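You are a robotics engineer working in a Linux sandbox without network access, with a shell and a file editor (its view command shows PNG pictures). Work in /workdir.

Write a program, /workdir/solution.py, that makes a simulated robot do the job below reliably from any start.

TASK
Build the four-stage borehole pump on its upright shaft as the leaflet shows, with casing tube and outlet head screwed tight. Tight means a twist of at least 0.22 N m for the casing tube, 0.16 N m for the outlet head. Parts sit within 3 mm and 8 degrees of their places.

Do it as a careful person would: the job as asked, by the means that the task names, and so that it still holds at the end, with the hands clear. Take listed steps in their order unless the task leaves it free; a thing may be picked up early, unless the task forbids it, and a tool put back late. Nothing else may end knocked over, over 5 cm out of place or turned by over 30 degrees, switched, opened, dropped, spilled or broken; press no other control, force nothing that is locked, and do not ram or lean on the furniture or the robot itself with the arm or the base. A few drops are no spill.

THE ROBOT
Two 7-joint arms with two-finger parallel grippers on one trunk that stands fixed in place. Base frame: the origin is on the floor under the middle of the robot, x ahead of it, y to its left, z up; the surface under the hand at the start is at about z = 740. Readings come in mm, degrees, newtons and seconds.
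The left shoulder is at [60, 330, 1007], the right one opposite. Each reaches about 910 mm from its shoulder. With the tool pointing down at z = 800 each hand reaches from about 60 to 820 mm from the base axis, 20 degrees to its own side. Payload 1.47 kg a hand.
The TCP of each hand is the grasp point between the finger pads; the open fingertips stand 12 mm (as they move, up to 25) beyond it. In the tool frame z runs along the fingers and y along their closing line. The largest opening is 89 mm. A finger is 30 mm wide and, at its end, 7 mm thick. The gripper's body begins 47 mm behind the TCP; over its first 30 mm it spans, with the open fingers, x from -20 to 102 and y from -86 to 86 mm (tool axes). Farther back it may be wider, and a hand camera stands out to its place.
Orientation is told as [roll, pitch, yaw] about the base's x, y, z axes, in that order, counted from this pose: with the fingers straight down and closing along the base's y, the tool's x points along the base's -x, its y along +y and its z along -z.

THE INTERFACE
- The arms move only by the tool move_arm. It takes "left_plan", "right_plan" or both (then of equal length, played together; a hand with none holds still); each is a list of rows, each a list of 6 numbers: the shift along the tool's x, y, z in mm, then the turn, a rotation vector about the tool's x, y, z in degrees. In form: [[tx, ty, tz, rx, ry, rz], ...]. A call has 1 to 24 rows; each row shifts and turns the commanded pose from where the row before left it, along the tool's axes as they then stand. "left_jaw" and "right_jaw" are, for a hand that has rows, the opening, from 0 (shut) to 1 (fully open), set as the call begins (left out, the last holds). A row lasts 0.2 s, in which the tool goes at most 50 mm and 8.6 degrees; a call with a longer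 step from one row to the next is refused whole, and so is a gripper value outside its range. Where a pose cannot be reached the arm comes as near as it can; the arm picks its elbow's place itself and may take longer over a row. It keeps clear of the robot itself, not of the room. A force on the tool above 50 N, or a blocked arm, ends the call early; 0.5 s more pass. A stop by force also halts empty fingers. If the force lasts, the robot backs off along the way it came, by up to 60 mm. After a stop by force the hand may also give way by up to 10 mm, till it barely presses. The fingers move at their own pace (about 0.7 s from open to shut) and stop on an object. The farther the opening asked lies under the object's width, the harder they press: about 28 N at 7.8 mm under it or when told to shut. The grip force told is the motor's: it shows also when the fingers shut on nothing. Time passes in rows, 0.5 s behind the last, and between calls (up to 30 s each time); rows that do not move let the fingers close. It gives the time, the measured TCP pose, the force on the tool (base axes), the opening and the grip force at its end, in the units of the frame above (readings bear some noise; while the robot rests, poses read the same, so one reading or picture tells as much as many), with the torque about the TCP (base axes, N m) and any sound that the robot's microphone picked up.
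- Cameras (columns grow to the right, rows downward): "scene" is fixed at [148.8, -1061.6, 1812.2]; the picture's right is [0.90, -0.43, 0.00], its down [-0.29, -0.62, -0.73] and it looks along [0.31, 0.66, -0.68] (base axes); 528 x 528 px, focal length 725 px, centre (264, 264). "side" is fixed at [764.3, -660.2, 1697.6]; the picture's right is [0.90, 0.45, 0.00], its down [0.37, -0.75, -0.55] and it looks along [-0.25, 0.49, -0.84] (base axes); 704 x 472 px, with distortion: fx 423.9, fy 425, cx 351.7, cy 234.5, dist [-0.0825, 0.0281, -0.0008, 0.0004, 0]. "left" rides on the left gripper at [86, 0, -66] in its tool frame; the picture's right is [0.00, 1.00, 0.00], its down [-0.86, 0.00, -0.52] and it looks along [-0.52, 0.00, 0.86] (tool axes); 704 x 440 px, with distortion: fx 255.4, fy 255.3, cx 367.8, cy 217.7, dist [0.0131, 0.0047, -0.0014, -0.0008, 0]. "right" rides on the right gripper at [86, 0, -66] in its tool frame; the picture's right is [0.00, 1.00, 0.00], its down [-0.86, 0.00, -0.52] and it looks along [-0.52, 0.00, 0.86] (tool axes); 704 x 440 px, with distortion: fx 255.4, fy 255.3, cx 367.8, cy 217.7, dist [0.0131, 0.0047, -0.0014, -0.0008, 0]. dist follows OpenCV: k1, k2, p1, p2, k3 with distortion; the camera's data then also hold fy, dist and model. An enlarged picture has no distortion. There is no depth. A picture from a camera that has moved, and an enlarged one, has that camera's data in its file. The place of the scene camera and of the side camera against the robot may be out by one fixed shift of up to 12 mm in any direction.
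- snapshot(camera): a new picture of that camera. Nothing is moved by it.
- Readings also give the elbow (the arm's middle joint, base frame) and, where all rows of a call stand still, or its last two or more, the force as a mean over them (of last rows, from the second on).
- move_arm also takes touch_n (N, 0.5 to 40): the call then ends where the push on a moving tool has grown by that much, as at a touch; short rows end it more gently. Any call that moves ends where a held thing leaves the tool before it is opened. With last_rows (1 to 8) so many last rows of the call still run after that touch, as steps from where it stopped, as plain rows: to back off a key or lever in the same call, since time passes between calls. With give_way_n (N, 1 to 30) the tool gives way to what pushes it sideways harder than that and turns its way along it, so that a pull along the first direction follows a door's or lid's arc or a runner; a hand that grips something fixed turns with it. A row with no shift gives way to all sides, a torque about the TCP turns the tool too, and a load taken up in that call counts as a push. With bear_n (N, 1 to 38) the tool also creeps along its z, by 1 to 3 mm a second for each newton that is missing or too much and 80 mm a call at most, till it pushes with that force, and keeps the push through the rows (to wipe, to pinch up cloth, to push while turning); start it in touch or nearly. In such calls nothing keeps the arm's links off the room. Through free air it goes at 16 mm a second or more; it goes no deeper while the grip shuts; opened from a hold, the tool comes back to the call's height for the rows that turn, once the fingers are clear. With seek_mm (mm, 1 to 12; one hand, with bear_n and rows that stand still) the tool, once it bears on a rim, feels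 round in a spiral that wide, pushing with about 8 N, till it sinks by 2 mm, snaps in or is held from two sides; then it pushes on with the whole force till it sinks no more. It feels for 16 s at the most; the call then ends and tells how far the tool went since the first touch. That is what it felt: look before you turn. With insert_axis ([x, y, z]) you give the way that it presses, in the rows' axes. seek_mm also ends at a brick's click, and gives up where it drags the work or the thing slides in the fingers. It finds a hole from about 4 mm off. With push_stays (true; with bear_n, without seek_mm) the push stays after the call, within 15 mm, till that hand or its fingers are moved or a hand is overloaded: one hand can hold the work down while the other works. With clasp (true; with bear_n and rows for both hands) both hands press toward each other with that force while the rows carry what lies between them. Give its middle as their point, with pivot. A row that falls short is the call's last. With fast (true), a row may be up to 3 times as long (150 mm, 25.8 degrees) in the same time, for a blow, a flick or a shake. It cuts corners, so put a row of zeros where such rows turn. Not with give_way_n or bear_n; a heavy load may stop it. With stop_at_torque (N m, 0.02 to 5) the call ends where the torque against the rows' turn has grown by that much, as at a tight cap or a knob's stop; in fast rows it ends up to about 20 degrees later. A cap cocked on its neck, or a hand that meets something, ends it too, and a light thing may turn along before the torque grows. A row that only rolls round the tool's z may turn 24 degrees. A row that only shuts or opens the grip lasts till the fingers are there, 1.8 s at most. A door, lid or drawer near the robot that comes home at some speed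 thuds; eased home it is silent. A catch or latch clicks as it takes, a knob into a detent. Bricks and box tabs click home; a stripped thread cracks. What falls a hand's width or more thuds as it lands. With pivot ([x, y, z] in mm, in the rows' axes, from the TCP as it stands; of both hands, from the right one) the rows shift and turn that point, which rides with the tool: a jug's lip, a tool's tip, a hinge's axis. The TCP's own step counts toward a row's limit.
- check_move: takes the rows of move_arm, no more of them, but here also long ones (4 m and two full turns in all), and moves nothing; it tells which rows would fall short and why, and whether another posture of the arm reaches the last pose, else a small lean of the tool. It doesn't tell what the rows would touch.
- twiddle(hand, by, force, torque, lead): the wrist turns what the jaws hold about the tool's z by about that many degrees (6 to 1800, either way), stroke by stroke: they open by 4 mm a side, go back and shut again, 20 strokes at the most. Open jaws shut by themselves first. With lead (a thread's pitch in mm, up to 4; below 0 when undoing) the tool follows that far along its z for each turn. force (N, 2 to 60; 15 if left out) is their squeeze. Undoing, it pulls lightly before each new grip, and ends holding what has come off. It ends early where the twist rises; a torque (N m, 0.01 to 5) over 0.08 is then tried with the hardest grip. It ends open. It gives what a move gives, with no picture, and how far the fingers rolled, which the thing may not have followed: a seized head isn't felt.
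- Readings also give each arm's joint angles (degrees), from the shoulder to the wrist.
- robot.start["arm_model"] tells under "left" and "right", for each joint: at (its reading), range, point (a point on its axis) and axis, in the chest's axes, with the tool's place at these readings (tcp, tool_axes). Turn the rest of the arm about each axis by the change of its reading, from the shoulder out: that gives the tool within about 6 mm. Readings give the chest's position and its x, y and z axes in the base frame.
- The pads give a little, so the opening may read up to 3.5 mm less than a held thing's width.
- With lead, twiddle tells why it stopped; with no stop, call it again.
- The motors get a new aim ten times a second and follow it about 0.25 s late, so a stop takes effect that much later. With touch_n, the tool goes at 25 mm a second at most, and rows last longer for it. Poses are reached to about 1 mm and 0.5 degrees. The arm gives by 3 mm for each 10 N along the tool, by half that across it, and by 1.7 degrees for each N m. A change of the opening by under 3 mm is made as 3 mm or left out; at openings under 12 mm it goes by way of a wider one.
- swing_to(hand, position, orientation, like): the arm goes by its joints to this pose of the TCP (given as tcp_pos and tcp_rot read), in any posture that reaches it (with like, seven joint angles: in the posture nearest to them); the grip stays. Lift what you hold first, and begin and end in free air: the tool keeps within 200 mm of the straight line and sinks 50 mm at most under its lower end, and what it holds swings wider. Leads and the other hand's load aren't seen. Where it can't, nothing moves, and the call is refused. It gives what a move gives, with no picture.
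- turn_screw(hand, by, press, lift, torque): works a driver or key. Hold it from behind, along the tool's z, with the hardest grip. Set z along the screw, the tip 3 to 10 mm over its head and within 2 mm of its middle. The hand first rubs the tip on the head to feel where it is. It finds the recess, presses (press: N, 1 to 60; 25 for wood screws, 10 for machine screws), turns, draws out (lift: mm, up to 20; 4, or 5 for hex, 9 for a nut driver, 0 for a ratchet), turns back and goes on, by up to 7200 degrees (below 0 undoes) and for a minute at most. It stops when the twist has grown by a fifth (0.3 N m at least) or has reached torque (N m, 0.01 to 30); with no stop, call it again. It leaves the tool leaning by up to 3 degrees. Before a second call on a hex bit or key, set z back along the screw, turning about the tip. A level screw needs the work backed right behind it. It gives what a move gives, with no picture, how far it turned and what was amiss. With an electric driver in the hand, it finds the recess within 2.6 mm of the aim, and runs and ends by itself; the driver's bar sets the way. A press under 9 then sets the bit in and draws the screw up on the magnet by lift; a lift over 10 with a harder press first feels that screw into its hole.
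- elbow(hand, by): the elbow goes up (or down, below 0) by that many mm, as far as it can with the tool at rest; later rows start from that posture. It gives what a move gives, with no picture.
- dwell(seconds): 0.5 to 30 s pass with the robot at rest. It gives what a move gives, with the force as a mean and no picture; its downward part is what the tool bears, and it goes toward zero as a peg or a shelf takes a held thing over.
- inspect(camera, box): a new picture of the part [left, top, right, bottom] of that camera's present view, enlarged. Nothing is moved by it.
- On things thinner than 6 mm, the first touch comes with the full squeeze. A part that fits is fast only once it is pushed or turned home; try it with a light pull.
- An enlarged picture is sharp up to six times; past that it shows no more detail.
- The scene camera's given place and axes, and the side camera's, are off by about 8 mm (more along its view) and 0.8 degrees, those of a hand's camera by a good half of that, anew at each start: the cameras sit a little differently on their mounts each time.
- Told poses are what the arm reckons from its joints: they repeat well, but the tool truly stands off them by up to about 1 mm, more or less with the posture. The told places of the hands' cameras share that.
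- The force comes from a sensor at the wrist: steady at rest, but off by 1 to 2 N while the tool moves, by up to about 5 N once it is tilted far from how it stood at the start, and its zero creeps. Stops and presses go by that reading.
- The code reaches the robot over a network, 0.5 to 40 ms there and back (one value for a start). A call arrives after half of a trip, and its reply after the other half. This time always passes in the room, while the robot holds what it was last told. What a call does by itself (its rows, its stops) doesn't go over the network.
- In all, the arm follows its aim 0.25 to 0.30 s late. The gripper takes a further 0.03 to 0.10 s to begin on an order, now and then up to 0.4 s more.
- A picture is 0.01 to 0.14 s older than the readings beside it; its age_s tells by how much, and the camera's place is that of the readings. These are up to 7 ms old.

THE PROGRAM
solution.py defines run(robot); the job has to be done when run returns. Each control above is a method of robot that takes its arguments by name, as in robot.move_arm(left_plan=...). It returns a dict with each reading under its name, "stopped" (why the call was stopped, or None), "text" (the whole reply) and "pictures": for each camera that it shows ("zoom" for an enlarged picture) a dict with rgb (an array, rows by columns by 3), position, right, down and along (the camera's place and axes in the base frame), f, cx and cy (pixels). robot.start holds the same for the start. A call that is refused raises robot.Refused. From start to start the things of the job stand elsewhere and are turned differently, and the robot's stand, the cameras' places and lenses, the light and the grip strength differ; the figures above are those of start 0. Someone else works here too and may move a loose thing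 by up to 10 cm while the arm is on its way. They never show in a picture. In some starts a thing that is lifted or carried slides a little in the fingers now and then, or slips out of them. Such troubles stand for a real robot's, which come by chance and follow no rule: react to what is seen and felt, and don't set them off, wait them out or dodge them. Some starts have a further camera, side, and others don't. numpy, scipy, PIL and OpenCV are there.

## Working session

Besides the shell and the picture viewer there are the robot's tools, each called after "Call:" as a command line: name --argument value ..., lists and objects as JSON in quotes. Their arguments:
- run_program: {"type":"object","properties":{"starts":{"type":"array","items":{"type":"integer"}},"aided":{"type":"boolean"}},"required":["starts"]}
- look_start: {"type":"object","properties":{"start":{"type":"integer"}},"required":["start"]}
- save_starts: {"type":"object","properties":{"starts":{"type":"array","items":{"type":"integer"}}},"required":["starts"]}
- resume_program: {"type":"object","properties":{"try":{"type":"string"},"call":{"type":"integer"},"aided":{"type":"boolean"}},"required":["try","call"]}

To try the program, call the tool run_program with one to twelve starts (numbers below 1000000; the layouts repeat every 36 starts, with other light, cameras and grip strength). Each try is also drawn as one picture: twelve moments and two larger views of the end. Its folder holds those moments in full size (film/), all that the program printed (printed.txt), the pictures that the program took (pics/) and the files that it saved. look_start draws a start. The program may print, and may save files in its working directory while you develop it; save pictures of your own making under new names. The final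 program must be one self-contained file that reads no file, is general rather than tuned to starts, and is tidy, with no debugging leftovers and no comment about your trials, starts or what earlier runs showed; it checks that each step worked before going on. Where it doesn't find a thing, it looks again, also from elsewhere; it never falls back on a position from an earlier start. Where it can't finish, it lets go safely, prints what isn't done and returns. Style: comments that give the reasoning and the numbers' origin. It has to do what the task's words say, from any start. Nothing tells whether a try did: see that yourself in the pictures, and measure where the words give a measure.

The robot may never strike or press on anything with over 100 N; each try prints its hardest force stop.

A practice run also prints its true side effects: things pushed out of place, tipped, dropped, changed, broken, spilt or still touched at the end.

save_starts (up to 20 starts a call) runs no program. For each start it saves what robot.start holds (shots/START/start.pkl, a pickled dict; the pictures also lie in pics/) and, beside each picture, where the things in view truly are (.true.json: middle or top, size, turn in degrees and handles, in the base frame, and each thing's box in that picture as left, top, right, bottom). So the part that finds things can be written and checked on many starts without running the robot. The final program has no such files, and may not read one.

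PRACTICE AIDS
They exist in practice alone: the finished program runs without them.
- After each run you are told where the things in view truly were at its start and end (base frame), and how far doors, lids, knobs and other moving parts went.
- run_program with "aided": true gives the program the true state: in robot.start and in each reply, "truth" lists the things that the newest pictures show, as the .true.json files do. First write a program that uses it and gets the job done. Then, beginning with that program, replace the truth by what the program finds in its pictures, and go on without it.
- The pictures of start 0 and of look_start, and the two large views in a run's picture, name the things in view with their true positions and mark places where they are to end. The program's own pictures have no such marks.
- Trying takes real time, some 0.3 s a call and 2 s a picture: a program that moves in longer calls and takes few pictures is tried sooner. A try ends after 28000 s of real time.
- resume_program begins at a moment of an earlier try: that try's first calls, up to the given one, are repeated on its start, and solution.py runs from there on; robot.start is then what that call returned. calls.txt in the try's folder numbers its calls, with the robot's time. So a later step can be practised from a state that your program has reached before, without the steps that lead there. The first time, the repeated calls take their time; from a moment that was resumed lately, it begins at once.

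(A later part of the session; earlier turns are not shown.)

```bash
cd /workdir && cat src/20_chain.py src/25_room.py src/30_hand.py
```

```text
# ---------------------------------------------------------------- kinematics

WRIST_TO_TCP = 247.0


class Chain:
    """One arm's kinematics, for many postures at once; used to choose postures and check room."""

    def __init__(self, model, chest, side):
        self.side = side                      # +1 for the left arm, -1 for the right one
        self.home = np.array(model["at"])
        self.limits = np.array(model["range"])
        self.points = np.array(model["point"]) + chest
        self.axes = unit(np.array(model["axis"]))
        self.tcp = np.array(model["tcp"]) + chest
        self.tool = Rotation.from_matrix(np.array(model["tool_axes"]).T).as_matrix()
        self.shoulder = self.points[0]

    def forward(self, joints):
        """TCP, tool axes, and each joint's point and axis, for rows of joint angles."""
        n = len(joints)
        rot, shift = np.tile(np.eye(3), (n, 1, 1)), np.zeros((n, 3))
        points, axes = np.empty((n, 7, 3)), np.empty((n, 7, 3))
        for i in range(7):
            points[:, i], axes[:, i] = rot @ self.points[i] + shift, rot @ self.axes[i]
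            rot = rot @ turn(np.outer(joints[:, i] - self.home[i], self.axes[i]))
            shift = points[:, i] - rot @ self.points[i]
        return rot @ self.tcp + shift, rot @ self.tool, points, axes

    def solve(self, tcp, tool, near=None):
        """Postures for rows of poses, and which of them are reached with room to spare.

        Of all postures that reach a pose, this takes the one with the elbow up and the wrist
        least twisted, or with `near` the one next to that posture."""
        tcp, tool = np.reshape(tcp, (-1, 3)), np.reshape(tool, (-1, 3, 3))
        if near is None:
            azimuth = bearing(tcp - WRIST_TO_TCP * tool[:, :, 2] - self.shoulder)
            twist = wrap(bearing(tool[:, :, 1]) + 90 - azimuth)
            joints = np.tile([0.0, 15, 0, 110, 0, 45, 0], (len(tcp), 1))
            joints[:, 0], joints[:, 6] = -self.side * azimuth, self.side * twist
            liked, weight = np.zeros(7), np.array([0, 0, 1, 0, 0.5, 0, 0.05])
        else:
            joints = np.array(np.broadcast_to(near, (len(tcp), 7)), float)
            liked, weight = joints.copy(), np.full(7, 0.3)
        for step in range(40):
            p, rot, points, axes = self.forward(joints)
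            # Lengths count in units of 200 mm, so that they weigh about as much as radians.
            miss = np.c_[(tcp - p) / 200, np.radians(turn_of(tool @ rot.transpose(0, 2, 1)))]
            jac = np.concatenate([np.cross(axes, p[:, None] - points) / 200, axes], 2)
            inverse = jac @ np.linalg.inv(jac.transpose(0, 2, 1) @ jac + 2e-3 * np.eye(6))
            pull = np.radians(liked - joints)[..., None] * weight[:, None] * (step < 30)
            move = (inverse @ (miss[..., None] - jac.transpose(0, 2, 1) @ pull) + pull)[..., 0]
            move /= np.maximum(1, np.abs(move).max(1, keepdims=True) / 0.3)
            joints = np.clip(joints + np.degrees(move), *self.limits.T)
        spare = np.minimum(joints - self.limits[:, 0], self.limits[:, 1] - joints).min(1)
        # The arm is fully stretched with joint 4 at 23 degrees.
        return joints, (np.abs(miss).max(1) < 0.005) & (spare > 10) & (joints[:, 3] > 40)


# ----------------------------------------------------------------- clearance

FULL_OPENING = 88.8
FINGER_HALF_WIDTH = 15.0
BODY_RADIUS = 90.0      # of the arms and their pedestals, with the margin that the robot keeps from itself


def finger_reach(opening):
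    """How far the fingertips stand beyond the TCP. The fingers ride on 55 mm links that are
    upright at 20 mm opening, which gives the stated 12 mm when open and 25 mm at most."""
    return 25 - 54.8 + np.sqrt(54.8 ** 2 - (opening / 2 - 10) ** 2)


def hand_balls(opening):
    """Balls (x, y, z, radius in the tool's frame) that wrap the hand; the fingers' come first."""
    tip, pad = finger_reach(opening), opening / 2
    finger = [(x, pad + 3.5, tip - 4, 4.5) for x in (-11, -4, 4, 11)]
    finger += [(x, pad + 6, tip - back, 7.5) for x in (-8, 8) for back in (14, 28)]
    link = [(0, pad + 12, tip - 46, 12), (0, 44 + opening / 3, -43 - opening / 4.5, 15)]
    body = [(0, y, -68, 23) for y in (-32, 0, 32)] + [(0, y, -100, 29) for y in (-24, 24)]
    body += [(20, y, -59, 15) for y in (-14, 0, 14)]                    # the palm's front edge
    body += [(0, 0, -135, 42), (0, 0, -185, 45), (0, 0, -240, 50)]
    body += [(-38, 0, -95, 27), (90, 0, -75, 20), (62, 0, -97, 12)]     # back box, camera, its stick
    return np.array([(x, s * y, z, r) for x, y, z, r in finger + link for s in (1, -1)] + body)


FINGER_BALLS = 16


def block(foot, height, radius=0.0, length=0.0, width=0.0, heading=0.0):
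    """An upright obstacle: a rectangle with `radius` added all round, or just a round post."""
    return np.array(foot[:2]), BENCH + height, radius, np.array([length, width]) / 2, turn(heading * UP)[:2, :2]


class Room:
    """What is in a hand's way: blocks, the leaning leaflet and the robot's own body."""

    def __init__(self, blocks, leaflet=None, body=()):
        self.blocks = blocks
        self.leaflet = leaflet                # middle of its foot, and the heading away from the robot
        self.body = body                      # middles of balls

    def gaps(self, centres, radii):
        """Each ball's distance from the nearest thing, the bench top aside."""
        gap = np.full(centres.shape[:-1], 500.0)
        for middle, top, radius, half, axes in self.blocks:
            beside = np.linalg.norm(np.maximum(np.abs((centres[..., :2] - middle) @ axes) - half, 0), axis=-1) - radius
            above = centres[..., 2] - top
            outside = np.hypot(np.maximum(beside, 0), np.maximum(above, 0))
            gap = np.minimum(gap, outside + np.minimum(np.maximum(beside, above), 0))
        if len(self.body):
            gap = np.minimum(gap, cdist(centres.reshape(-1, 3), self.body).min(1).reshape(gap.shape) - BODY_RADIUS)
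        if self.leaflet is not None:
            foot, heading = self.leaflet
            back, along = (centres - foot) @ level(heading), (centres - foot) @ level(heading + 90)
            up, lean = centres[..., 2] - BENCH, np.radians(LEAFLET_LEAN)
            faces = np.stack([up * np.sin(lean) - back * np.cos(lean),
                              np.abs(along) - LEAFLET_WIDTH / 2, up - LEAFLET_HEIGHT])
            gap = np.minimum(gap, faces.max(0))
        return gap - radii


# -------------------------------------------------------------------- motion

HAND_AT_ZERO = np.diag([-1.0, 1.0, -1.0])     # tool axes at roll = pitch = yaw = 0
CAMERA_ON_TOOL = np.array([86.0, 0.0, -66.0])
CAMERA_LOOK = np.array([-0.5176, 0.0, 0.8556])
STILL = [[0.0] * 6]
TOUCH = 6.0                                   # N; well over the 2 N that the sensor is off in motion
OVERSHOOT = 22.0                              # a touch is only felt for sure if the move would go on by 10 mm
OUT_OF_REACH = 1000.0                         # as a cost


@dataclass
class Grip:
    """A part in the fingers; its foot and its directions are in the tool's frame."""
    kind: Kind
    width: float
    foot: np.ndarray
    axis: np.ndarray
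    upward: np.ndarray = None                 # what is to point up as it is set down, if not its axis
    flats: np.ndarray = None                  # the way that one flat of an impeller's bore faces

    def bottom(self, tool):
        """From the TCP to the point under the part's middle that is level with its lowest one."""
        axis = tool @ self.axis
        return tool @ self.foot + self.kind.height / 2 * axis - self.kind.reach(-axis[2]) * UP

    def balls(self):
        end = min(15.0, self.kind.height / 2)
        return np.array([[*(self.foot + height * self.axis), np.hypot(self.kind.radius, end)]
                         for height in np.linspace(end, self.kind.height - end, 5)])


def posture_cost(joints):
    """Grows as the elbow folds up or stretches out, and as the wrist twists or straightens: a
    straight wrist has to spin round for small moves."""
    elbow, forearm, wrist, roll = joints[:, 3:].T
    return ((np.maximum(elbow - 140, 0) / 10) ** 2 + (np.maximum(60 - elbow, 0) / 15) ** 2
            + (forearm / 110) ** 4 + (roll / 110) ** 4 + (np.maximum(35 - np.abs(wrist), 0) / 8) ** 2)


def shortage(gaps):
    """Cost of the gaps at fingers, hand and arm; steep where one is much less than wanted."""
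    return sum(30 * (np.maximum(wanted - gap, 0) / wanted) ** 2 for gap, wanted in zip(gaps, (7, 16, 30)))


class Hand:
    """One arm with its gripper and camera."""

    def __init__(self, robot, name):
        self.robot, self.name = robot, name
        self.side = 1 if name == "left" else -1
        start = robot.start
        self.chain = Chain(start["arm_model"][name], np.array(start["chest position"]), self.side)
        self.camera = start["pictures"][name]
        self.mount = np.zeros(6)              # the camera's error on its mount, see find_mount()
        self.wood = None                      # the bench's colour, known once it is calibrated
        self.grip = None
        self.parking = np.array([380.0, self.side * 450.0, 1100.0]), attitude(self.side * 20, 15)
        self.read(start)
        self.aim = self.tcp, self.tool        # the commanded pose, from which rows count

    def read(self, reply):
        def told(key):
            return np.array(reply[f"{self.name}_{key}"], float)
        self.tcp, self.joints = told("tcp_pos"), told("joint angles")
        self.tool = Rotation.from_euler("xyz", told("tcp_rot"), degrees=True).as_matrix() @ HAND_AT_ZERO
        self.force, self.torque = told("contact_force"), told("ft_torque")
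        self.opening = float(told("grip_width"))
        self.stopped = reply["stopped"]
        if self.stopped:
            self.aim = self.tcp, self.tool
        if self.grip and self.opening < self.grip.width - 4:
            note("LOST", self.name, self.tcp, self.opening)
            self.grip = None
            raise Setback("it slipped out of the fingers")

    def foot(self):
        """Where the foot of the part in the fingers is."""
        return self.tcp + self.tool @ self.grip.foot

    def bottom(self):
        return self.tcp + self.grip.bottom(self.tool)

    # ---- moves along straight lines

    def rows(self, rows, opening=None, **options):
        if opening is not None:
            options[self.name + "_jaw"] = float(np.clip(opening / FULL_OPENING, 0, 1))
        reply = self.robot.move_arm(**{self.name + "_plan": rows}, **options)
        note_move("rows", self, reply, len(rows), options)
        self.read(reply)

    def line(self, tcp, tool=None, **options):
        """Go straight towards a pose. Returns False where the move was stopped."""
        start, axes = self.aim
        tool = axes if tool is None else tool
        spin = turn_of(axes.T @ tool)
        count = int(max(1, np.ceil(np.linalg.norm(tcp - start) / 40), np.ceil(np.linalg.norm(spin) / 8)))
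        rows = [[*((axes @ turn(spin * i / count)).T @ (tcp - start) / count).tolist(), *(spin / count).tolist()]
                for i in range(count)]
        self.aim = np.array(tcp, float), tool
        for first in range(0, count, 24):
            self.rows(rows[first:first + 24], **options)
            if self.stopped:
                return False
        return True

    def go(self, tcp, tool=None, within=1.2, **options):
        """Go straight to a pose through free air, and see that it is reached."""
        tool = self.aim[1] if tool is None else tool
        for _ in range(3):
            if not self.line(tcp, tool, **options):
                raise Setback("the hand was stopped on its way")
            if np.linalg.norm(self.tcp - tcp) > within:
                self.rest()
            if np.linalg.norm(self.tcp - tcp) <= within:
                return
            # In awkward postures the arm falls short and says nothing; rows then count from there.
            self.aim = self.tcp, self.tool
        if np.linalg.norm(self.tcp - tcp) > 2 * within:
            raise Setback("the arm does not reach")

    def rise(self, height):
        if self.aim[0][2] < height:
            self.go(at_height(self.aim[0], height), within=4)

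    def lift(self, height):
        """Rise till what it holds, or else its fingertips, are this high over the bench."""
        lowest = self.bottom()[2] if self.grip else self.tcp[2] - 30
        self.rise(self.tcp[2] + BENCH + height - lowest)

    def feel_down(self, depth):
        """Go down by so much at most; True where that ended at a touch."""
        return not self.line(self.aim[0] - depth * UP, touch_n=TOUCH)

    def jaws(self, opening):
        """Set the opening; opening the jaws lets go of what they hold."""
        if opening > self.opening:
            self.grip = None
        if abs(opening - self.opening) > 1:
            self.rows(STILL, opening)

    def take(self, grip):
        self.jaws(0)
        note("  shut", self.opening)
        # The pads give by up to 3.5 mm. The head is an octagon, which they may meet across its corners.
        if not -3.5 < self.opening - grip.width < (4.5 if grip.kind is HEAD else 2):
            raise Setback("the fingers have not closed on it")
        self.grip = grip

    def rest(self):
        """Stand still for a steady force reading."""
        self.rows(STILL * 2)
        return self.force

    # ---- judging ways

    def pedestal(self):
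        return np.linspace(at_height(self.chain.shoulder, BENCH), self.chain.shoulder, 6)

    def parked_arm(self):
        """Points along the arm, from the shoulder to the camera, as it stands when parked."""
        tcp, tool, points, _ = (value[0] for value in self.chain.forward(self.chain.solve(*self.parking)[0]))
        corners = np.array([*points[[0, 3, 4, 6]], tcp, tcp + tool @ CAMERA_ON_TOOL])
        return np.linspace(corners[:-1], corners[1:], 6).reshape(-1, 3)

    def clearance(self, room, joints, opening=None, grip=None):
        """For rows of postures: the least gap at the fingers, at the rest of the hand and at the arm."""
        tcp, tool, points, axes = self.chain.forward(np.reshape(joints, (-1, 7)))
        balls = hand_balls(self.opening if opening is None else opening)
        centres = tcp[:, None] + balls[:, :3] @ tool.transpose(0, 2, 1)
        gaps = room.gaps(centres, balls[:, 3])
        body = slice(FINGER_BALLS, None)
        gaps[:, body] = np.minimum(gaps[:, body], centres[:, body, 2] - balls[body, 3] - BENCH)
        if grip:
            load = grip.balls()
            gaps = np.hstack([gaps, room.gaps(tcp[:, None] + load[:, :3] @ tool.transpose(0, 2, 1), load[:, 3])])
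        # The forearm lies along joint 5's axis, 343 mm long, and is thickest at the wrist.
        wrist, elbow = points[:, 4], points[:, 3]
        along = axes[:, 4] * np.sign(np.sum(axes[:, 4] * (elbow - wrist), 1, keepdims=True))
        arm = np.stack([wrist + along * far for far in range(0, 350, 57)] + [elbow], 1)
        radii = np.array([62, 58, 52, 48, 48, 48, 48, 65])
        arm_gaps = np.minimum(room.gaps(arm, radii), arm[..., 2] - radii - BENCH)
        return gaps[:, :FINGER_BALLS].min(1), gaps[:, FINGER_BALLS:].min(1), arm_gaps.min(1)

    def carrying_costs(self, room, joints, grip, stops):
        """The worst cost met on straight lines from that posture through the stops, and that of the
        last posture. Each stop is a pair of TCPs and tool axes, with a row for each way to be judged."""
        joints = np.tile(joints, (len(stops[0][0]), 1))
        tcp, tool = self.chain.forward(joints)[:2]
        worst = np.zeros(len(joints))
        for next_tcp, next_tool in stops:
            spin = turn_of(tool.transpose(0, 2, 1) @ next_tool)
            steps = 1 + int(max(np.linalg.norm(next_tcp - tcp, axis=1).max() / 60, np.linalg.norm(spin, axis=1).max() / 15))
            for share in np.arange(1, steps + 1) / steps:
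                joints, reached = self.chain.solve(tcp + share * (next_tcp - tcp), tool @ turn(share * spin), joints)
                gaps = self.clearance(room, joints, grip.width, grip)
                cost = posture_cost(joints) + shortage(gaps) + OUT_OF_REACH * ~reached
                worst = np.maximum(worst, cost)
            tcp, tool = next_tcp, next_tool
        return worst + cost

    # ---- moves by the joints

    def swing(self, tcp, tool, joints):
        angles = Rotation.from_matrix(tool @ HAND_AT_ZERO).as_euler("xyz", degrees=True)
        reply = self.robot.swing_to(hand=self.name, position=tcp.tolist(), orientation=angles.tolist(),
                                    like=joints.tolist())
        self.aim = tcp, tool
        note_move("swing", self, reply, np.abs(reply[self.name + "_joint angles"] - joints).max())
        self.read(reply)
        if self.stopped:
            raise Setback("the hand was stopped on its way")

    def travel(self, room, tcp, tool, joints=None):
        """Take the empty hand to a pose by a way that is clear: a swing, with a straight rise
        before it and a straight descent after it where that is needed.

        Swings also put the arm back into a chosen posture; in rows alone, elbow and wrist
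        drift until a joint is at its limit."""
        tcp = np.array(tcp, float)
        if joints is None:
            joints = self.chain.solve(tcp, tool)[0][0]
        # A swing keeps clear of the robot itself, but a straight rise can run into the other arm.
        room, body = Room(room.blocks, room.leaflet), Room([], body=room.body)
        here, there = np.min(self.clearance(room, [self.joints, joints]), 0)
        if there < 0:
            raise Setback(f"the {self.name} hand has no room there")
        # The way should be 30 mm clear, or no tighter than its ends are.
        wanted = min(30.0, here - 3, there - 3)
        for height in (0, 950, 1000, 1050, 1100, 1150):
            start, end = (at_height(point, max(point[2], height)) for point in (self.aim[0], tcp))
            first, last = self.chain.solve([start, end], [self.aim[1], tool], [self.joints, joints])[0]
            postures = np.linspace([self.joints, first, last], [first, last, joints], 25).reshape(-1, 7)
            lowest = self.chain.forward(postures)[0][:, 2].min()
            before, risen = np.min(self.clearance(body, [self.joints, first]), 0)
            if (np.min(self.clearance(room, postures)) < wanted or lowest < min(tcp[2], self.tcp[2]) - 15
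                    or risen < min(before, 0) - 10):
                continue
            if start[2] > self.aim[0][2] and not self.line(start):
                raise Setback("the hand was stopped on its way")
            try:
                self.swing(end, tool, last)
            except self.robot.Refused as why:
                note("  refused", why, start, end)
                continue
            if end[2] > tcp[2]:
                self.go(tcp, within=4)
            return
        raise Setback(f"the {self.name} hand finds no clear way")

    # ---- pictures

    def pixels(self, points):
        """Roughly where the camera now sees these points; the lens distorts little."""
        across = np.array([0.0, 1.0, 0.0])
        axes = self.tool @ np.column_stack([across, np.cross(CAMERA_LOOK, across), CAMERA_LOOK])
        local = (points - self.tcp - self.tool @ CAMERA_ON_TOOL) @ axes - self.mount[:3]
        return local[..., :2] / local[..., 2:] * self.camera["f"] + [self.camera["cx"], self.camera["cy"]]

    def picture(self, box):
        reply = self.robot.inspect(camera=self.name, box=[int(round(edge)) for edge in box])
        return reply["pictures"]["zoom"]

    def wide_picture(self):
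        """The middle of the camera's view, down to the fingertips."""
        middle, tips = self.pixels(self.tcp + self.tool @ [FINGER_HALF_WIDTH, 0, finger_reach(self.opening)])
        return self.picture([middle - 220, 0, middle + 220, tips - 6])

    def close_up(self, point, radius):
        """An enlarged view that holds a ball of this radius round the point."""
        size = np.array(self.camera["rgb"].shape[1::-1])
        ray = unit(point - self.tcp - self.tool @ CAMERA_ON_TOOL)
        across = np.array([self.tool[:, 1], unit(np.cross(ray, self.tool[:, 1]))])
        pixels = self.pixels(point + radius * np.vstack([across, -across]))
        # Beyond six times, enlarging shows no more.
        half = size / 2 * np.clip((np.ptp(pixels, axis=0) / size).max(), 1 / 6, 1)
        middle = np.clip((pixels.min(0) + pixels.max(0)) / 2, half, size - half)
        note("  picture", self.name, point, radius)
        return View(self.picture([*(middle - half), *(middle + half)]), self.mount, self.wood)

    def calibrate(self, pictures):
        """Learn the camera's mount and the bench's colour, if these pictures agree well enough."""
        wood = np.median(np.vstack([picture["rgb"].reshape(-1, 3) for picture in pictures]), 0)
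        mount, error = find_mount([View(picture, np.zeros(6), wood) for picture in pictures])
        note("calibrated", self.name, mount, error, wood)
        if error < 0.6:
            self.mount, self.wood = mount, wood
```

```bash
cd /workdir && cat src/40_bench.py src/50_parts.py
```

```text
# ------------------------------------------------------------ the bench's map

# Places of the right hand's camera (x, y, z, heading, lean) for a look round; the left hand's are
# their mirror image. They see every spot twice or more, lie well above all that stands on the
# bench, and differ enough in heading, lean and height to tell the camera's mount.
SURVEY = ((430, -420, 1130, -30, 10), (740, -400, 1120, -20, 16), (560, -300, 1060, 80, 16),
          (720, -150, 1120, 10, 22), (560, -80, 1180, -50, 25), (430, -150, 1130, 20, 16))
SECOND_SURVEY = ((400, -280, 1080, 10, 16), (600, -470, 1080, -40, 16), (800, -330, 1100, 0, 25),
                 (660, -250, 1060, 40, 16), (680, 0, 1080, 30, 22), (440, 0, 1080, 50, 16))
FRONT_SURVEY = ((330, -400, 1130, -20, 0), (300, -200, 1130, 60, 8), (130, -70, 1130, 90, 10), (110, 70, 1110, 90, 16))


def exposure(spots):
    """How much nearer than 300 mm to an edge of the bench these spots are: round parts can roll off."""
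    return np.maximum(np.maximum(BENCH_FRONT + 300 - spots[..., 0], np.abs(spots[..., 1]) - FIELD[1, 1] + 300), 0)


class Bench:
    """What is known of the things on the bench, kept up to date by looking."""

    def __init__(self, hands):
        self.hands = hands
        self.things = []                      # loose parts
        self.lifted = []                      # the last one that was lifted, as it stood
        self.stack = []                       # parts on the pump, as (kind, height of its foot)
        self.axis = None                      # foot of the pump's axis
        self.leaflet = None
        self.plate, self.trays = [], []       # blocks
        self.traces = {}                      # for a kind that is missing, places that have its colour
        self.tried = []                       # hands and places of their wrists, in the step at hand
        self.visited = []                     # places gone to for a part since one was last got hold of

    def stack_top(self):
        return max(height + kind.height for kind, height in [(BASE, 0), *self.stack])

    def top(self):
        """Height of the tallest thing on the bench, the leaflet aside."""
        return max(SHAFT_TOP, self.stack_top())

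    def needed(self):
        """Kinds of the parts that should be loose on the bench."""
        return [kind for kind, _ in STEPS[len(self.stack):]]

    def all_of(self, kind):
        return [thing for thing in self.things if thing.kind is kind]

    def other(self, hand):
        return self.hands[self.hands[0] is hand]

    def room(self, hand=None, without=None, pump=True):
        """The obstacles, with the robot's body as that hand meets it, if one is given.
        Until the pump is found, all the bench is taken to be as tall as its shaft."""
        if self.axis is None:
            return Room([block((0, 0), SHAFT_TOP, 2000)])
        # Other people's work, which is not mapped, begins about 700 mm to either side of the pump.
        blocks = self.trays + [block(self.axis + [200, side * 890, 0], 400, 0, 700, 400) for side in (1, -1)]
        for thing in self.things:
            shape = (0, thing.length(), 2 * thing.kind.radius, bearing(thing.axis)) if thing.lies() else (thing.kind.radius,)
            if thing is not without:
                blocks.append(block(thing.foot, thing.top(), *shape))
        if pump:
            blocks += [block(self.axis, 22, 35), block(self.axis, self.stack_top(), 30),
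                       block(self.axis, SHAFT_TOP, SHAFT_RADIUS), *self.plate]
        body = np.vstack([hand.pedestal(), self.other(hand).pedestal(), self.other(hand).parked_arm()]) if hand else ()
        return Room(blocks, self.leaflet, body)

    def repeats(self, hand, tcps, tools):
        """Cost of poses that are like one that has been tried in vain, so that a new try differs."""
        wrists = tcps - WRIST_TO_TCP * tools[..., 2]
        return sum(8.0 * (np.linalg.norm(wrists - wrist, axis=-1) < 90) for other, wrist in self.tried if other == hand.name)

    def visits(self, foot):
        return sum(np.linalg.norm((foot - other)[:2]) < 15 for other in self.visited)

    def fresh_traces(self, kind):
        """Where a missing part of this kind may yet be."""
        return [foot for foot in self.traces.get(kind, [])[:6]
                if self.missing()[kind] and foot[0] > BENCH_FRONT and not self.visits(foot)]

    def park(self, hand):
        """Take the hand up and aside, out of the other one's way."""
        if np.linalg.norm(hand.tcp - hand.parking[0]) > 10:
            hand.travel(self.room(hand), *hand.parking)

    def call(self, hand, tcp, tool, joints=None):
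        """Bring this hand, open, to a pose, with the other one out of its way."""
        self.park(self.other(hand))
        hand.jaws(FULL_OPENING)
        hand.travel(self.room(hand), tcp, tool, joints)

    def tour(self, hand, places):
        """Pictures from those of these places of the camera that the hand gets to."""
        pictures = []
        for x, y, z, heading, lean in places:
            tool = attitude(-hand.side * heading, lean)
            try:
                self.call(hand, np.array([x, -hand.side * y, z]) - tool @ CAMERA_ON_TOOL, tool)
            except Setback as why:
                note("  tour", why)
                continue
            pictures.append(hand.wide_picture())
        return pictures

    def survey(self):
        """Map the bench; look from further places if one of the needed parts is not found."""
        pictures = {hand: [] for hand in self.hands}
        for places in (SURVEY, SECOND_SURVEY, FRONT_SURVEY):
            for hand in self.hands:
                pictures[hand] += self.tour(hand, places)
                if hand.wood is None and pictures[hand]:
                    hand.calibrate(pictures[hand])
            if all(hand.wood is not None for hand in self.hands):
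                self.draw_map([View(picture, hand.mount, hand.wood) for hand in self.hands for picture in pictures[hand]])
                if self.leaflet and not self.missing():
                    return
        if self.axis is None:
            raise Setback("the pump's base is not found")

    def missing(self):
        return Counter(self.needed()) - Counter(thing.kind for thing in self.things)

    def draw_map(self, views):
        if self.axis is None:
            bases = find_standing(views, [BASE])
            if not bases:
                return
            self.axis = bases[0].foot
            self.plate = find_plate(views, self.axis)
        self.leaflet = find_leaflet(views, self.axis) or self.leaflet
        self.trays = find_trays(views)
        known, self.things = [thing for thing in self.lifted + self.things if thing.kind is TUBE and thing.sure], []
        self.add(find_standing(views, set(self.needed())))
        # What is still missing has been dropped, or is the tube.
        self.add(thing for thing in find_standing(views, set(self.missing()), BENCH + PLATE_HEIGHT)
                 if Room(self.plate).gaps(thing.foot, thing.kind.radius) < 0)
        for kind in self.missing().elements():
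            self.traces[kind] = find_traces(views, kind, self.room(self.hands[0]))
            self.add(filter(None, [find_lying(views, kind, self.traces[kind])]))
        # Which end of the tube is its top does not show, but is remembered unless it has turned much.
        for old, thing in itertools.product(known, self.things):
            along = old.axis @ thing.axis
            if thing.kind is TUBE and abs(along) > 0.7:
                thing.axis, thing.sure = np.sign(along) * thing.axis, True
        note("MAP", self.axis, self.leaflet, [kind.name for kind in self.missing()])
        for t in self.things: note("   ", t.kind.name, t.foot, t.score, t.axis)

    def add(self, things):
        """Put on the map as many of these as are missing, the clearest first."""
        for thing in sorted(things, key=lambda thing: -thing.score):
            if (self.missing()[thing.kind] and np.linalg.norm(thing.foot - self.axis) > 28 + thing.kind.radius
                    and all(np.linalg.norm(thing.foot - other.foot) > other.kind.radius for other in self.things)):
                self.things.append(thing)
            else:  # dev
                note("  ignored", thing.kind.name, thing.foot, thing.score)

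    def add_newcomers(self, view, near):
        """Add what this view shows near there in places that were free: someone may have moved a part."""
        room = self.room()
        newcomers = [thing for thing in find_standing([view], {thing.kind for thing in self.things} - {TUBE})
                     if np.linalg.norm(thing.foot - near) < 130 and room.gaps(thing.foot + UP, thing.kind.radius) > -3]
        for t in newcomers: note("  NEW", t.kind.name, t.foot, t.score)
        self.things += newcomers
        return newcomers

    @staticmethod
    def free_spots(room, kind, near, count=5):
        """Places with room all round for a part and the fingers, spread out, the handiest first."""
        spots = np.array([[x, y, BENCH] for x in range(400, 720, 20) for y in range(-460, 461, 20)], float)
        gaps = room.gaps(spots + UP, kind.radius)
        spots = spots[gaps >= min(52 + kind.height / 2, np.percentile(gaps, 97))]
        chosen = []
        for spot in sorted(spots, key=lambda spot: np.linalg.norm(spot - near) + 3 * exposure(spot)):
            if all(np.linalg.norm(spot - other) > 110 for other in chosen):
                chosen.append(spot)
        return np.array(chosen[:count])


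# ------------------------------------------------------------ planning a grasp

# With the fingers leaning by 44 degrees, the shaft passes in front of the palm, so that a part can
# be carried all the way home, and the hand's camera stands almost straight above the part.
LEAN = 44.0
FITTING_LEANS = LEAN, 40, 50
HEADROOM = 20.0                               # under a part as it is carried over the pump
NUDGE = 55.0                                  # takes a ring right off another one
LOW_FLIGHT = 75.0                             # clears the lying tube and all other loose parts


@dataclass(frozen=True)
class Hold:
    """A way to take a part that is to be turned about the fingers' closing line."""
    lean: float         # of the fingers as they take it
    end_lean: float     # and as they let it go
    pad: tuple          # the point of the pads that takes it: its x, and how far behind the tips
    place: float = 0    # on the part's axis: from the middle of its wall towards the end that is on top


# The tube is held as near its middle as the palm allows, so that it does not droop.
TUBE_UP = [Hold(lean, end_lean, (0, 12), place) for lean, end_lean, place
           in ((-22, 68, 15), (-12, 78, 15), (0, 90, 18), (30, -60, 15), (40, -50, 26))]
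TUBE_DOWN = [Hold(lean, lean - 90, (0, 12), place) for lean, place in ((78, 15), (68, 15), (60, 21))]
# Beyond leans of 62 and -43 degrees the hand meets the bench. That is enough to take a ring past its
# tipping point; the head has to be laid on its side first.
RING_OVER = [Hold(62, -43, (-15, 2.3))]
RING_UP = [Hold(-30, 60, (-12, 2)), Hold(60, -30, (12, 2))]
BUSH_UP = [Hold(0, 60, (-11, 3))]
DISC_UP = [Hold(62, -38, (-3.5, 3)), Hold(-30, 62, (-3.5, 3))]
HEAD_UP = [Hold(62, -38, (-3, 6)), Hold(-30, 62, (-3, 6))]
HEAD_DOWN = [Hold(44, -27, (0, 8)), Hold(62, -9, (0, 8))]
# A fallen part that cannot be turned where it lies is first taken to a better spot.
AS_IT_LIES = [Hold(0, 0, (0, 4))]


@dataclass
class Grasp:
    cost: float
    thing: Thing = None
    hand: Hand = None
    tool: np.ndarray = None
    offset: np.ndarray = None                 # of the TCP from the thing's foot
    opening: float = None
    joints: np.ndarray = None
    grip: Grip = None


def cheapest(grasps):
    return min(grasps, key=lambda grasp: grasp.cost, default=Grasp(OUT_OF_REACH))


def judge_poses(bench, room, hand, thing, offsets, tools, opening):
    """Costs of taking a thing from these poses, coming from high above, and the postures there."""
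    joints, reached = hand.chain.solve(thing.foot + offsets, tools)
    raised, also = hand.chain.solve(at_height(thing.foot, BENCH + bench.top() + HEADROOM) + offsets, tools, joints)
    gaps = hand.clearance(room, joints, opening)
    costs = np.max([posture_cost(joints + share * (raised - joints)) for share in (0, 0.5, 1)], 0)
    costs += shortage(gaps) + shortage(hand.clearance(room, raised, FULL_OPENING))
    costs += bench.repeats(hand, thing.foot + offsets, tools)
    costs[~reached | ~also | (np.min(gaps, 0) < 0)] = OUT_OF_REACH
    return costs, joints


def upright_grasps(bench, thing, leans=FITTING_LEANS, lows=(0,), pump=True):
    """For each hand and opening, the best way to take an upright part with one of these leans.
    The fingers go as low as they may on that kind, or down to one of `lows` if that is higher."""
    kind, grasps = thing.kind, []
    ways = np.meshgrid(np.arange(-180.0, 180, 7.5), leans, np.unique(np.maximum(lows, kind.low)))
    headings, leans, lows = (values.ravel() for values in ways)
    # The pads' lowest corners take it a little behind its middle, where their edges have risen
    # by 1.8 mm at most; higher up on a part they have no such room.
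    tools = attitude(headings, leans)
    behind = np.where(lows > kind.low, 0, 1.8 / np.tan(np.radians(np.maximum(leans, 22))))
    offsets = np.outer(lows, UP) - behind[:, None] * level(headings) - tools @ [-FINGER_HALF_WIDTH, 0, finger_reach(kind.width)]
    for hand, play in itertools.product(bench.hands, (16, 9)):
        room = bench.room(hand, without=thing, pump=pump)
        costs, joints = judge_poses(bench, room, hand, thing, offsets, tools, kind.width + play)
        costs += np.abs(leans - LEAN) / 8 + (16 - play) / 3 + lows - kind.low
        i = costs.argmin()
        grip = Grip(kind, kind.width, -offsets[i] @ tools[i], UP @ tools[i])
        grasps.append(Grasp(costs[i], thing, hand, tools[i], offsets[i], kind.width + play, joints[i], grip))
    return grasps


def moving_grasps(bench, thing):
    """Ways to take a part that is only to be set down again. The fingers may then lean less, and
    may stay above the pump's plate."""
    if thing.upright():
        return upright_grasps(bench, thing, (LEAN, 31, 20, 12, 4), (0, PLATE_HEIGHT + 1.5))
    if thing.lies():
        holds = {TUBE: TUBE_UP, HEAD: HEAD_UP, IMPELLER: DISC_UP, POPPET: DISC_UP, SPACER: BUSH_UP, SLEEVE: BUSH_UP}
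        return turning_grasps(bench, thing, holds.get(thing.kind, RING_UP) + AS_IT_LIES)
    return turning_grasps(bench, thing, {TUBE: TUBE_DOWN, HEAD: HEAD_DOWN}.get(thing.kind, RING_OVER))


def turning_grasps(bench, thing, holds):
    """Ways to take a part by these holds, each with the cost of then setting it down turned."""
    kind, grasps, width = thing.kind, [], 2 * thing.kind.radius
    headings = bearing(thing.axis) + np.array([0, 180]) if thing.lies() else np.arange(-180.0, 180, 15)
    wall = thing.middle() - thing.foot + (kind.wall().mean() - kind.height / 2) * thing.axis
    for hand, hold in itertools.product(bench.hands, holds):
        room = bench.room(hand, without=thing)
        tools, upward = attitude(headings, np.full(len(headings), hold.lean)), UP @ attitude(0, hold.end_lean)
        # The end of the axis that is on top, for a part that lies once it has been turned.
        senses = np.sign((tools @ upward if thing.lies() else np.tile(UP, (len(tools), 1))) @ thing.axis)
        pad = [hold.pad[0], 0, finger_reach(width) - hold.pad[1]]
        offsets = wall + np.outer(hold.place * senses, thing.axis) - tools @ pad
        costs, joints = judge_poses(bench, room, hand, thing, offsets, tools, width + 16)
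        for i in np.argsort(costs)[:2]:
            if costs[i] >= OUT_OF_REACH:
                break
            axis = thing.axis @ tools[i] * (-1 if senses[i] < 0 and thing.lies() and not thing.sure else 1)
            if thing.lies() and axis @ upward < 0.3:
                costs[i] += 40                # it will have to be turned again
            middle = (thing.middle() - thing.foot - offsets[i]) @ tools[i]
            grip = Grip(kind, width, middle - kind.height / 2 * axis, axis, upward)
            cost = costs[i] + setting_plan(bench, room, hand, joints[i], grip)[0]
            grasps.append(Grasp(cost, thing, hand, tools[i], offsets[i], width + 16, joints[i], grip))
    return grasps


def uprighted(tool, direction):
    """The tool's axes, turned by the least that makes this direction of the tool point up."""
    return Rotation.align_vectors([UP], [tool @ direction])[0].as_matrix() @ tool


def setting_plan(bench, room, hand, joints, grip):
    """The best way, from that posture, to set what the hand holds down on a free spot: its cost,
    the TCP at the touch, the height at which it is carried, and the tool's axes."""
    tcp, held = (value[0] for value in hand.chain.forward(joints[None])[:2])
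    tool = uprighted(held, grip.axis if grip.upward is None else grip.upward)
    ways = itertools.product(bench.free_spots(room, grip.kind, tcp), (LOW_FLIGHT, bench.top() + HEADROOM), range(-120, 121, 30))
    spots, heights, turns = (np.array(column) for column in zip(*ways))
    spins = turn(np.outer(turns, UP))
    ends, tools = spots - spins @ grip.bottom(tool), spins @ tool
    starts = tcp + np.outer(np.maximum(BENCH + heights - (tcp + grip.bottom(held))[2], 0), UP)
    stops = [(starts, np.tile(held, (len(starts), 1, 1))), (ends + np.outer(heights, UP), tools), (ends, tools)]
    # Short, low ways that end far from the bench's edges are liked best.
    costs = hand.carrying_costs(room, joints, grip, stops) + exposure(spots) / 15
    costs += np.linalg.norm(ends - tcp, axis=1) / 300 + np.abs(turns) / 100 + heights / 50
    best = costs.argmin()
    return costs[best], ends[best], heights[best], tools[best]


# ------------------------------------------------------ picking up, setting down

def locate(view, thing, reach):
    """Correct a thing's place by this view, which has to show it within `reach` of there."""
    if thing.lies():
        seen = fit_lying([view], thing.kind, thing.foot, bearing(thing.axis), reach)
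        foot, score, there = seen.foot, seen.score, seen.score > 0.3
        note("  turned by", wrap(bearing(seen.axis) - bearing(thing.axis)))
    else:
        foot, score = fit([view], round_outline(thing.rings()), thing.foot, (reach, reach, 0))
        there = score > 0.5
    note("  located", foot - thing.foot, score, there)
    if not there:
        raise Setback("it is not where it was")
    thing.foot = foot


def come_above(bench, grasp, height):
    """Bring the open hand to where it would be with the part lifted to this height."""
    hand, foot = grasp.hand, grasp.thing.foot
    bench.tried.append((hand.name, foot + grasp.offset - WRIST_TO_TCP * grasp.tool[:, 2]))
    bench.visited.append(foot)
    above = at_height(foot, BENCH + height) + grasp.offset
    bench.call(hand, above, grasp.tool, hand.chain.solve(above, grasp.tool, grasp.joints)[0][0])


def approach(bench, grasp):
    """Bring the hand high over a part and look at it. Returns whether all is as mapped."""
    hand, thing = grasp.hand, grasp.thing
    note("TAKE", thing.kind.name, thing.foot, thing.axis, hand.name, "heading", bearing(grasp.tool[:, 1]) + 90, "lean", np.degrees(np.arcsin(grasp.tool[2, 0])), grasp.opening, grasp.cost)
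    come_above(bench, grasp, bench.top() + HEADROOM)
    view, upright = hand.close_up(thing.focus(), thing.extent() + 16), thing.upright()
    if thing.kind.underside and not thing.lies():
        # It may have been dropped, and from afar its two faces look much alike.
        faces = [replace(thing, axis=axis) for axis in (UP, -UP)]
        note("  faces", *[fit([view], round_outline(face.rings()), face.foot, (6, 6, 0))[1] for face in faces])
        thing.axis = max(faces, key=lambda face: fit([view], round_outline(face.rings()), face.foot, (6, 6, 0))[1]).axis
    locate(view, thing, 6)
    return not bench.add_newcomers(hand.close_up(thing.focus(), 110), thing.foot) and thing.upright() == upright


def pick_up(bench, grasp):
    """Close the fingers on the part that the hand has approached."""
    hand, thing, kind = grasp.hand, grasp.thing, grasp.thing.kind
    hand.go(thing.foot + grasp.offset + LOW_FLIGHT * UP, within=4, opening=grasp.opening)
    if not thing.upright():
        # From lower down, the camera would see it at too flat an angle, or not at all.
        locate(hand.close_up(thing.focus(), thing.extent() + 25), thing, 4)
    # The last stretch is felt, from above the tallest loose thing.
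    if not hand.line(thing.foot + grasp.offset, touch_n=TOUCH):
        raise Setback("something is in the fingers' way")
    if thing.upright():
        view = hand.close_up(thing.focus(), kind.radius + 10)
        locate(view, thing, 4)
        if kind is IMPELLER:
            grasp.grip.flats = level(find_bore(view, thing.foot, 0, 30)) @ hand.tool
    if np.linalg.norm(thing.foot + grasp.offset - hand.tcp) > 1.2:
        hand.go(thing.foot + grasp.offset)
    hand.take(grasp.grip)
    # The jaws centre the part along their closing line.
    hand.grip.foot += (thing.foot + grasp.offset - hand.tcp) @ hand.tool * [1, 0, 1]
    bench.things.remove(thing)
    bench.lifted, bench.visited = [thing], []


def find_bore(view, foot, heading, reach):
    """The heading of one of the flats in an impeller's bore."""
    start = *(foot + IMPELLER.height * UP), heading
    (*_, heading), score = fit([view], polygon_outline(6, BORE_APOTHEM), start, (1, 1, 0, reach))
    note("  bore", heading - start[3], score)
    if score < 0.35:
        raise Setback("its bore does not show")
    return heading


def set_down(bench, hand):
    """Set what the hand holds down on a free spot of the bench. Returns whether it is known to
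    rest there as it was held, and has not been left to tip over."""
    grip = hand.grip
    cost, end, height, tool = setting_plan(bench, bench.room(hand), hand, hand.joints, grip)
    note("SET DOWN", grip.kind.name, cost, end + grip.bottom(tool), height, tool @ grip.axis)
    hand.lift(height)
    hand.go(end + height * UP, tool, within=4)
    if not hand.feel_down(height + OVERSHOOT):
        raise Setback("it does not touch the bench")
    note("  stood", hand.bottom() - end - grip.bottom(tool))
    axis = hand.tool @ grip.axis
    rest = max((UP, -UP, grip.kind.toppled(bearing(axis))), key=lambda rest: rest @ axis)
    bench.things.append(Thing(grip.kind, at_height(hand.bottom(), BENCH), rest, sure=True))
    hand.jaws(FULL_OPENING)
    hand.rise(end[2] + 90)
    return axis @ rest > np.cos(np.radians(5))


def nudge(bench, thing):
    """Push a part a little way with the fingertips. That frees one which cannot be taken, or
    not even made out, because it leans on something or lies against it."""
    turns = np.arange(0.0, 360, 30)
    ways, headings, leans, lows = (values.ravel() for values in np.meshgrid(turns, turns, (10, LEAN), (3, 9)))
    tools, ways = attitude(headings, leans), level(ways)
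    touch = np.outer(lows, UP) - thing.extent() * ways - tools @ [-FINGER_HALF_WIDTH, 0, finger_reach(0)]
    starts, goals, choices = touch - 16 * ways, thing.foot + NUDGE * ways, []
    for hand in bench.hands:
        costs, joints = judge_poses(bench, bench.room(hand), hand, thing, starts, tools, 0)
        room = bench.room(hand, without=thing)
        for far in np.linspace(0, NUDGE, 3):
            costs += judge_poses(bench, room, hand, thing, touch + far * ways, tools, 0)[0] / 3
        # It should come to lie in the open, and not nearer to an edge.
        costs += exposure(goals) / 15 + lows / 3 - np.minimum(room.gaps(goals + UP, thing.extent()), 40)
        i = costs.argmin()
        choices.append((Grasp(costs[i], thing, hand, tools[i], starts[i], 0, joints[i]), ways[i]))
    push, way = min(choices, key=lambda choice: choice[0].cost)
    note("NUDGE", thing.kind.name, thing.foot, push.hand.name, way, push.tool[:, 2], push.cost)
    if push.cost > OUT_OF_REACH / 4:
        bench.visited.append(thing.foot)
        raise Setback("it cannot be reached")
    hand, start = push.hand, thing.foot + push.offset
    come_above(bench, push, bench.top() + HEADROOM)
    hand.go(start + LOW_FLIGHT * UP, within=4, opening=0)
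    if hand.line(start, touch_n=TOUCH):
        hand.line(start + (16 + NUDGE) * way, touch_n=2 * TOUCH)
        hand.line(hand.aim[0] - 10 * way)
    hand.lift(bench.top() + HEADROOM)
```

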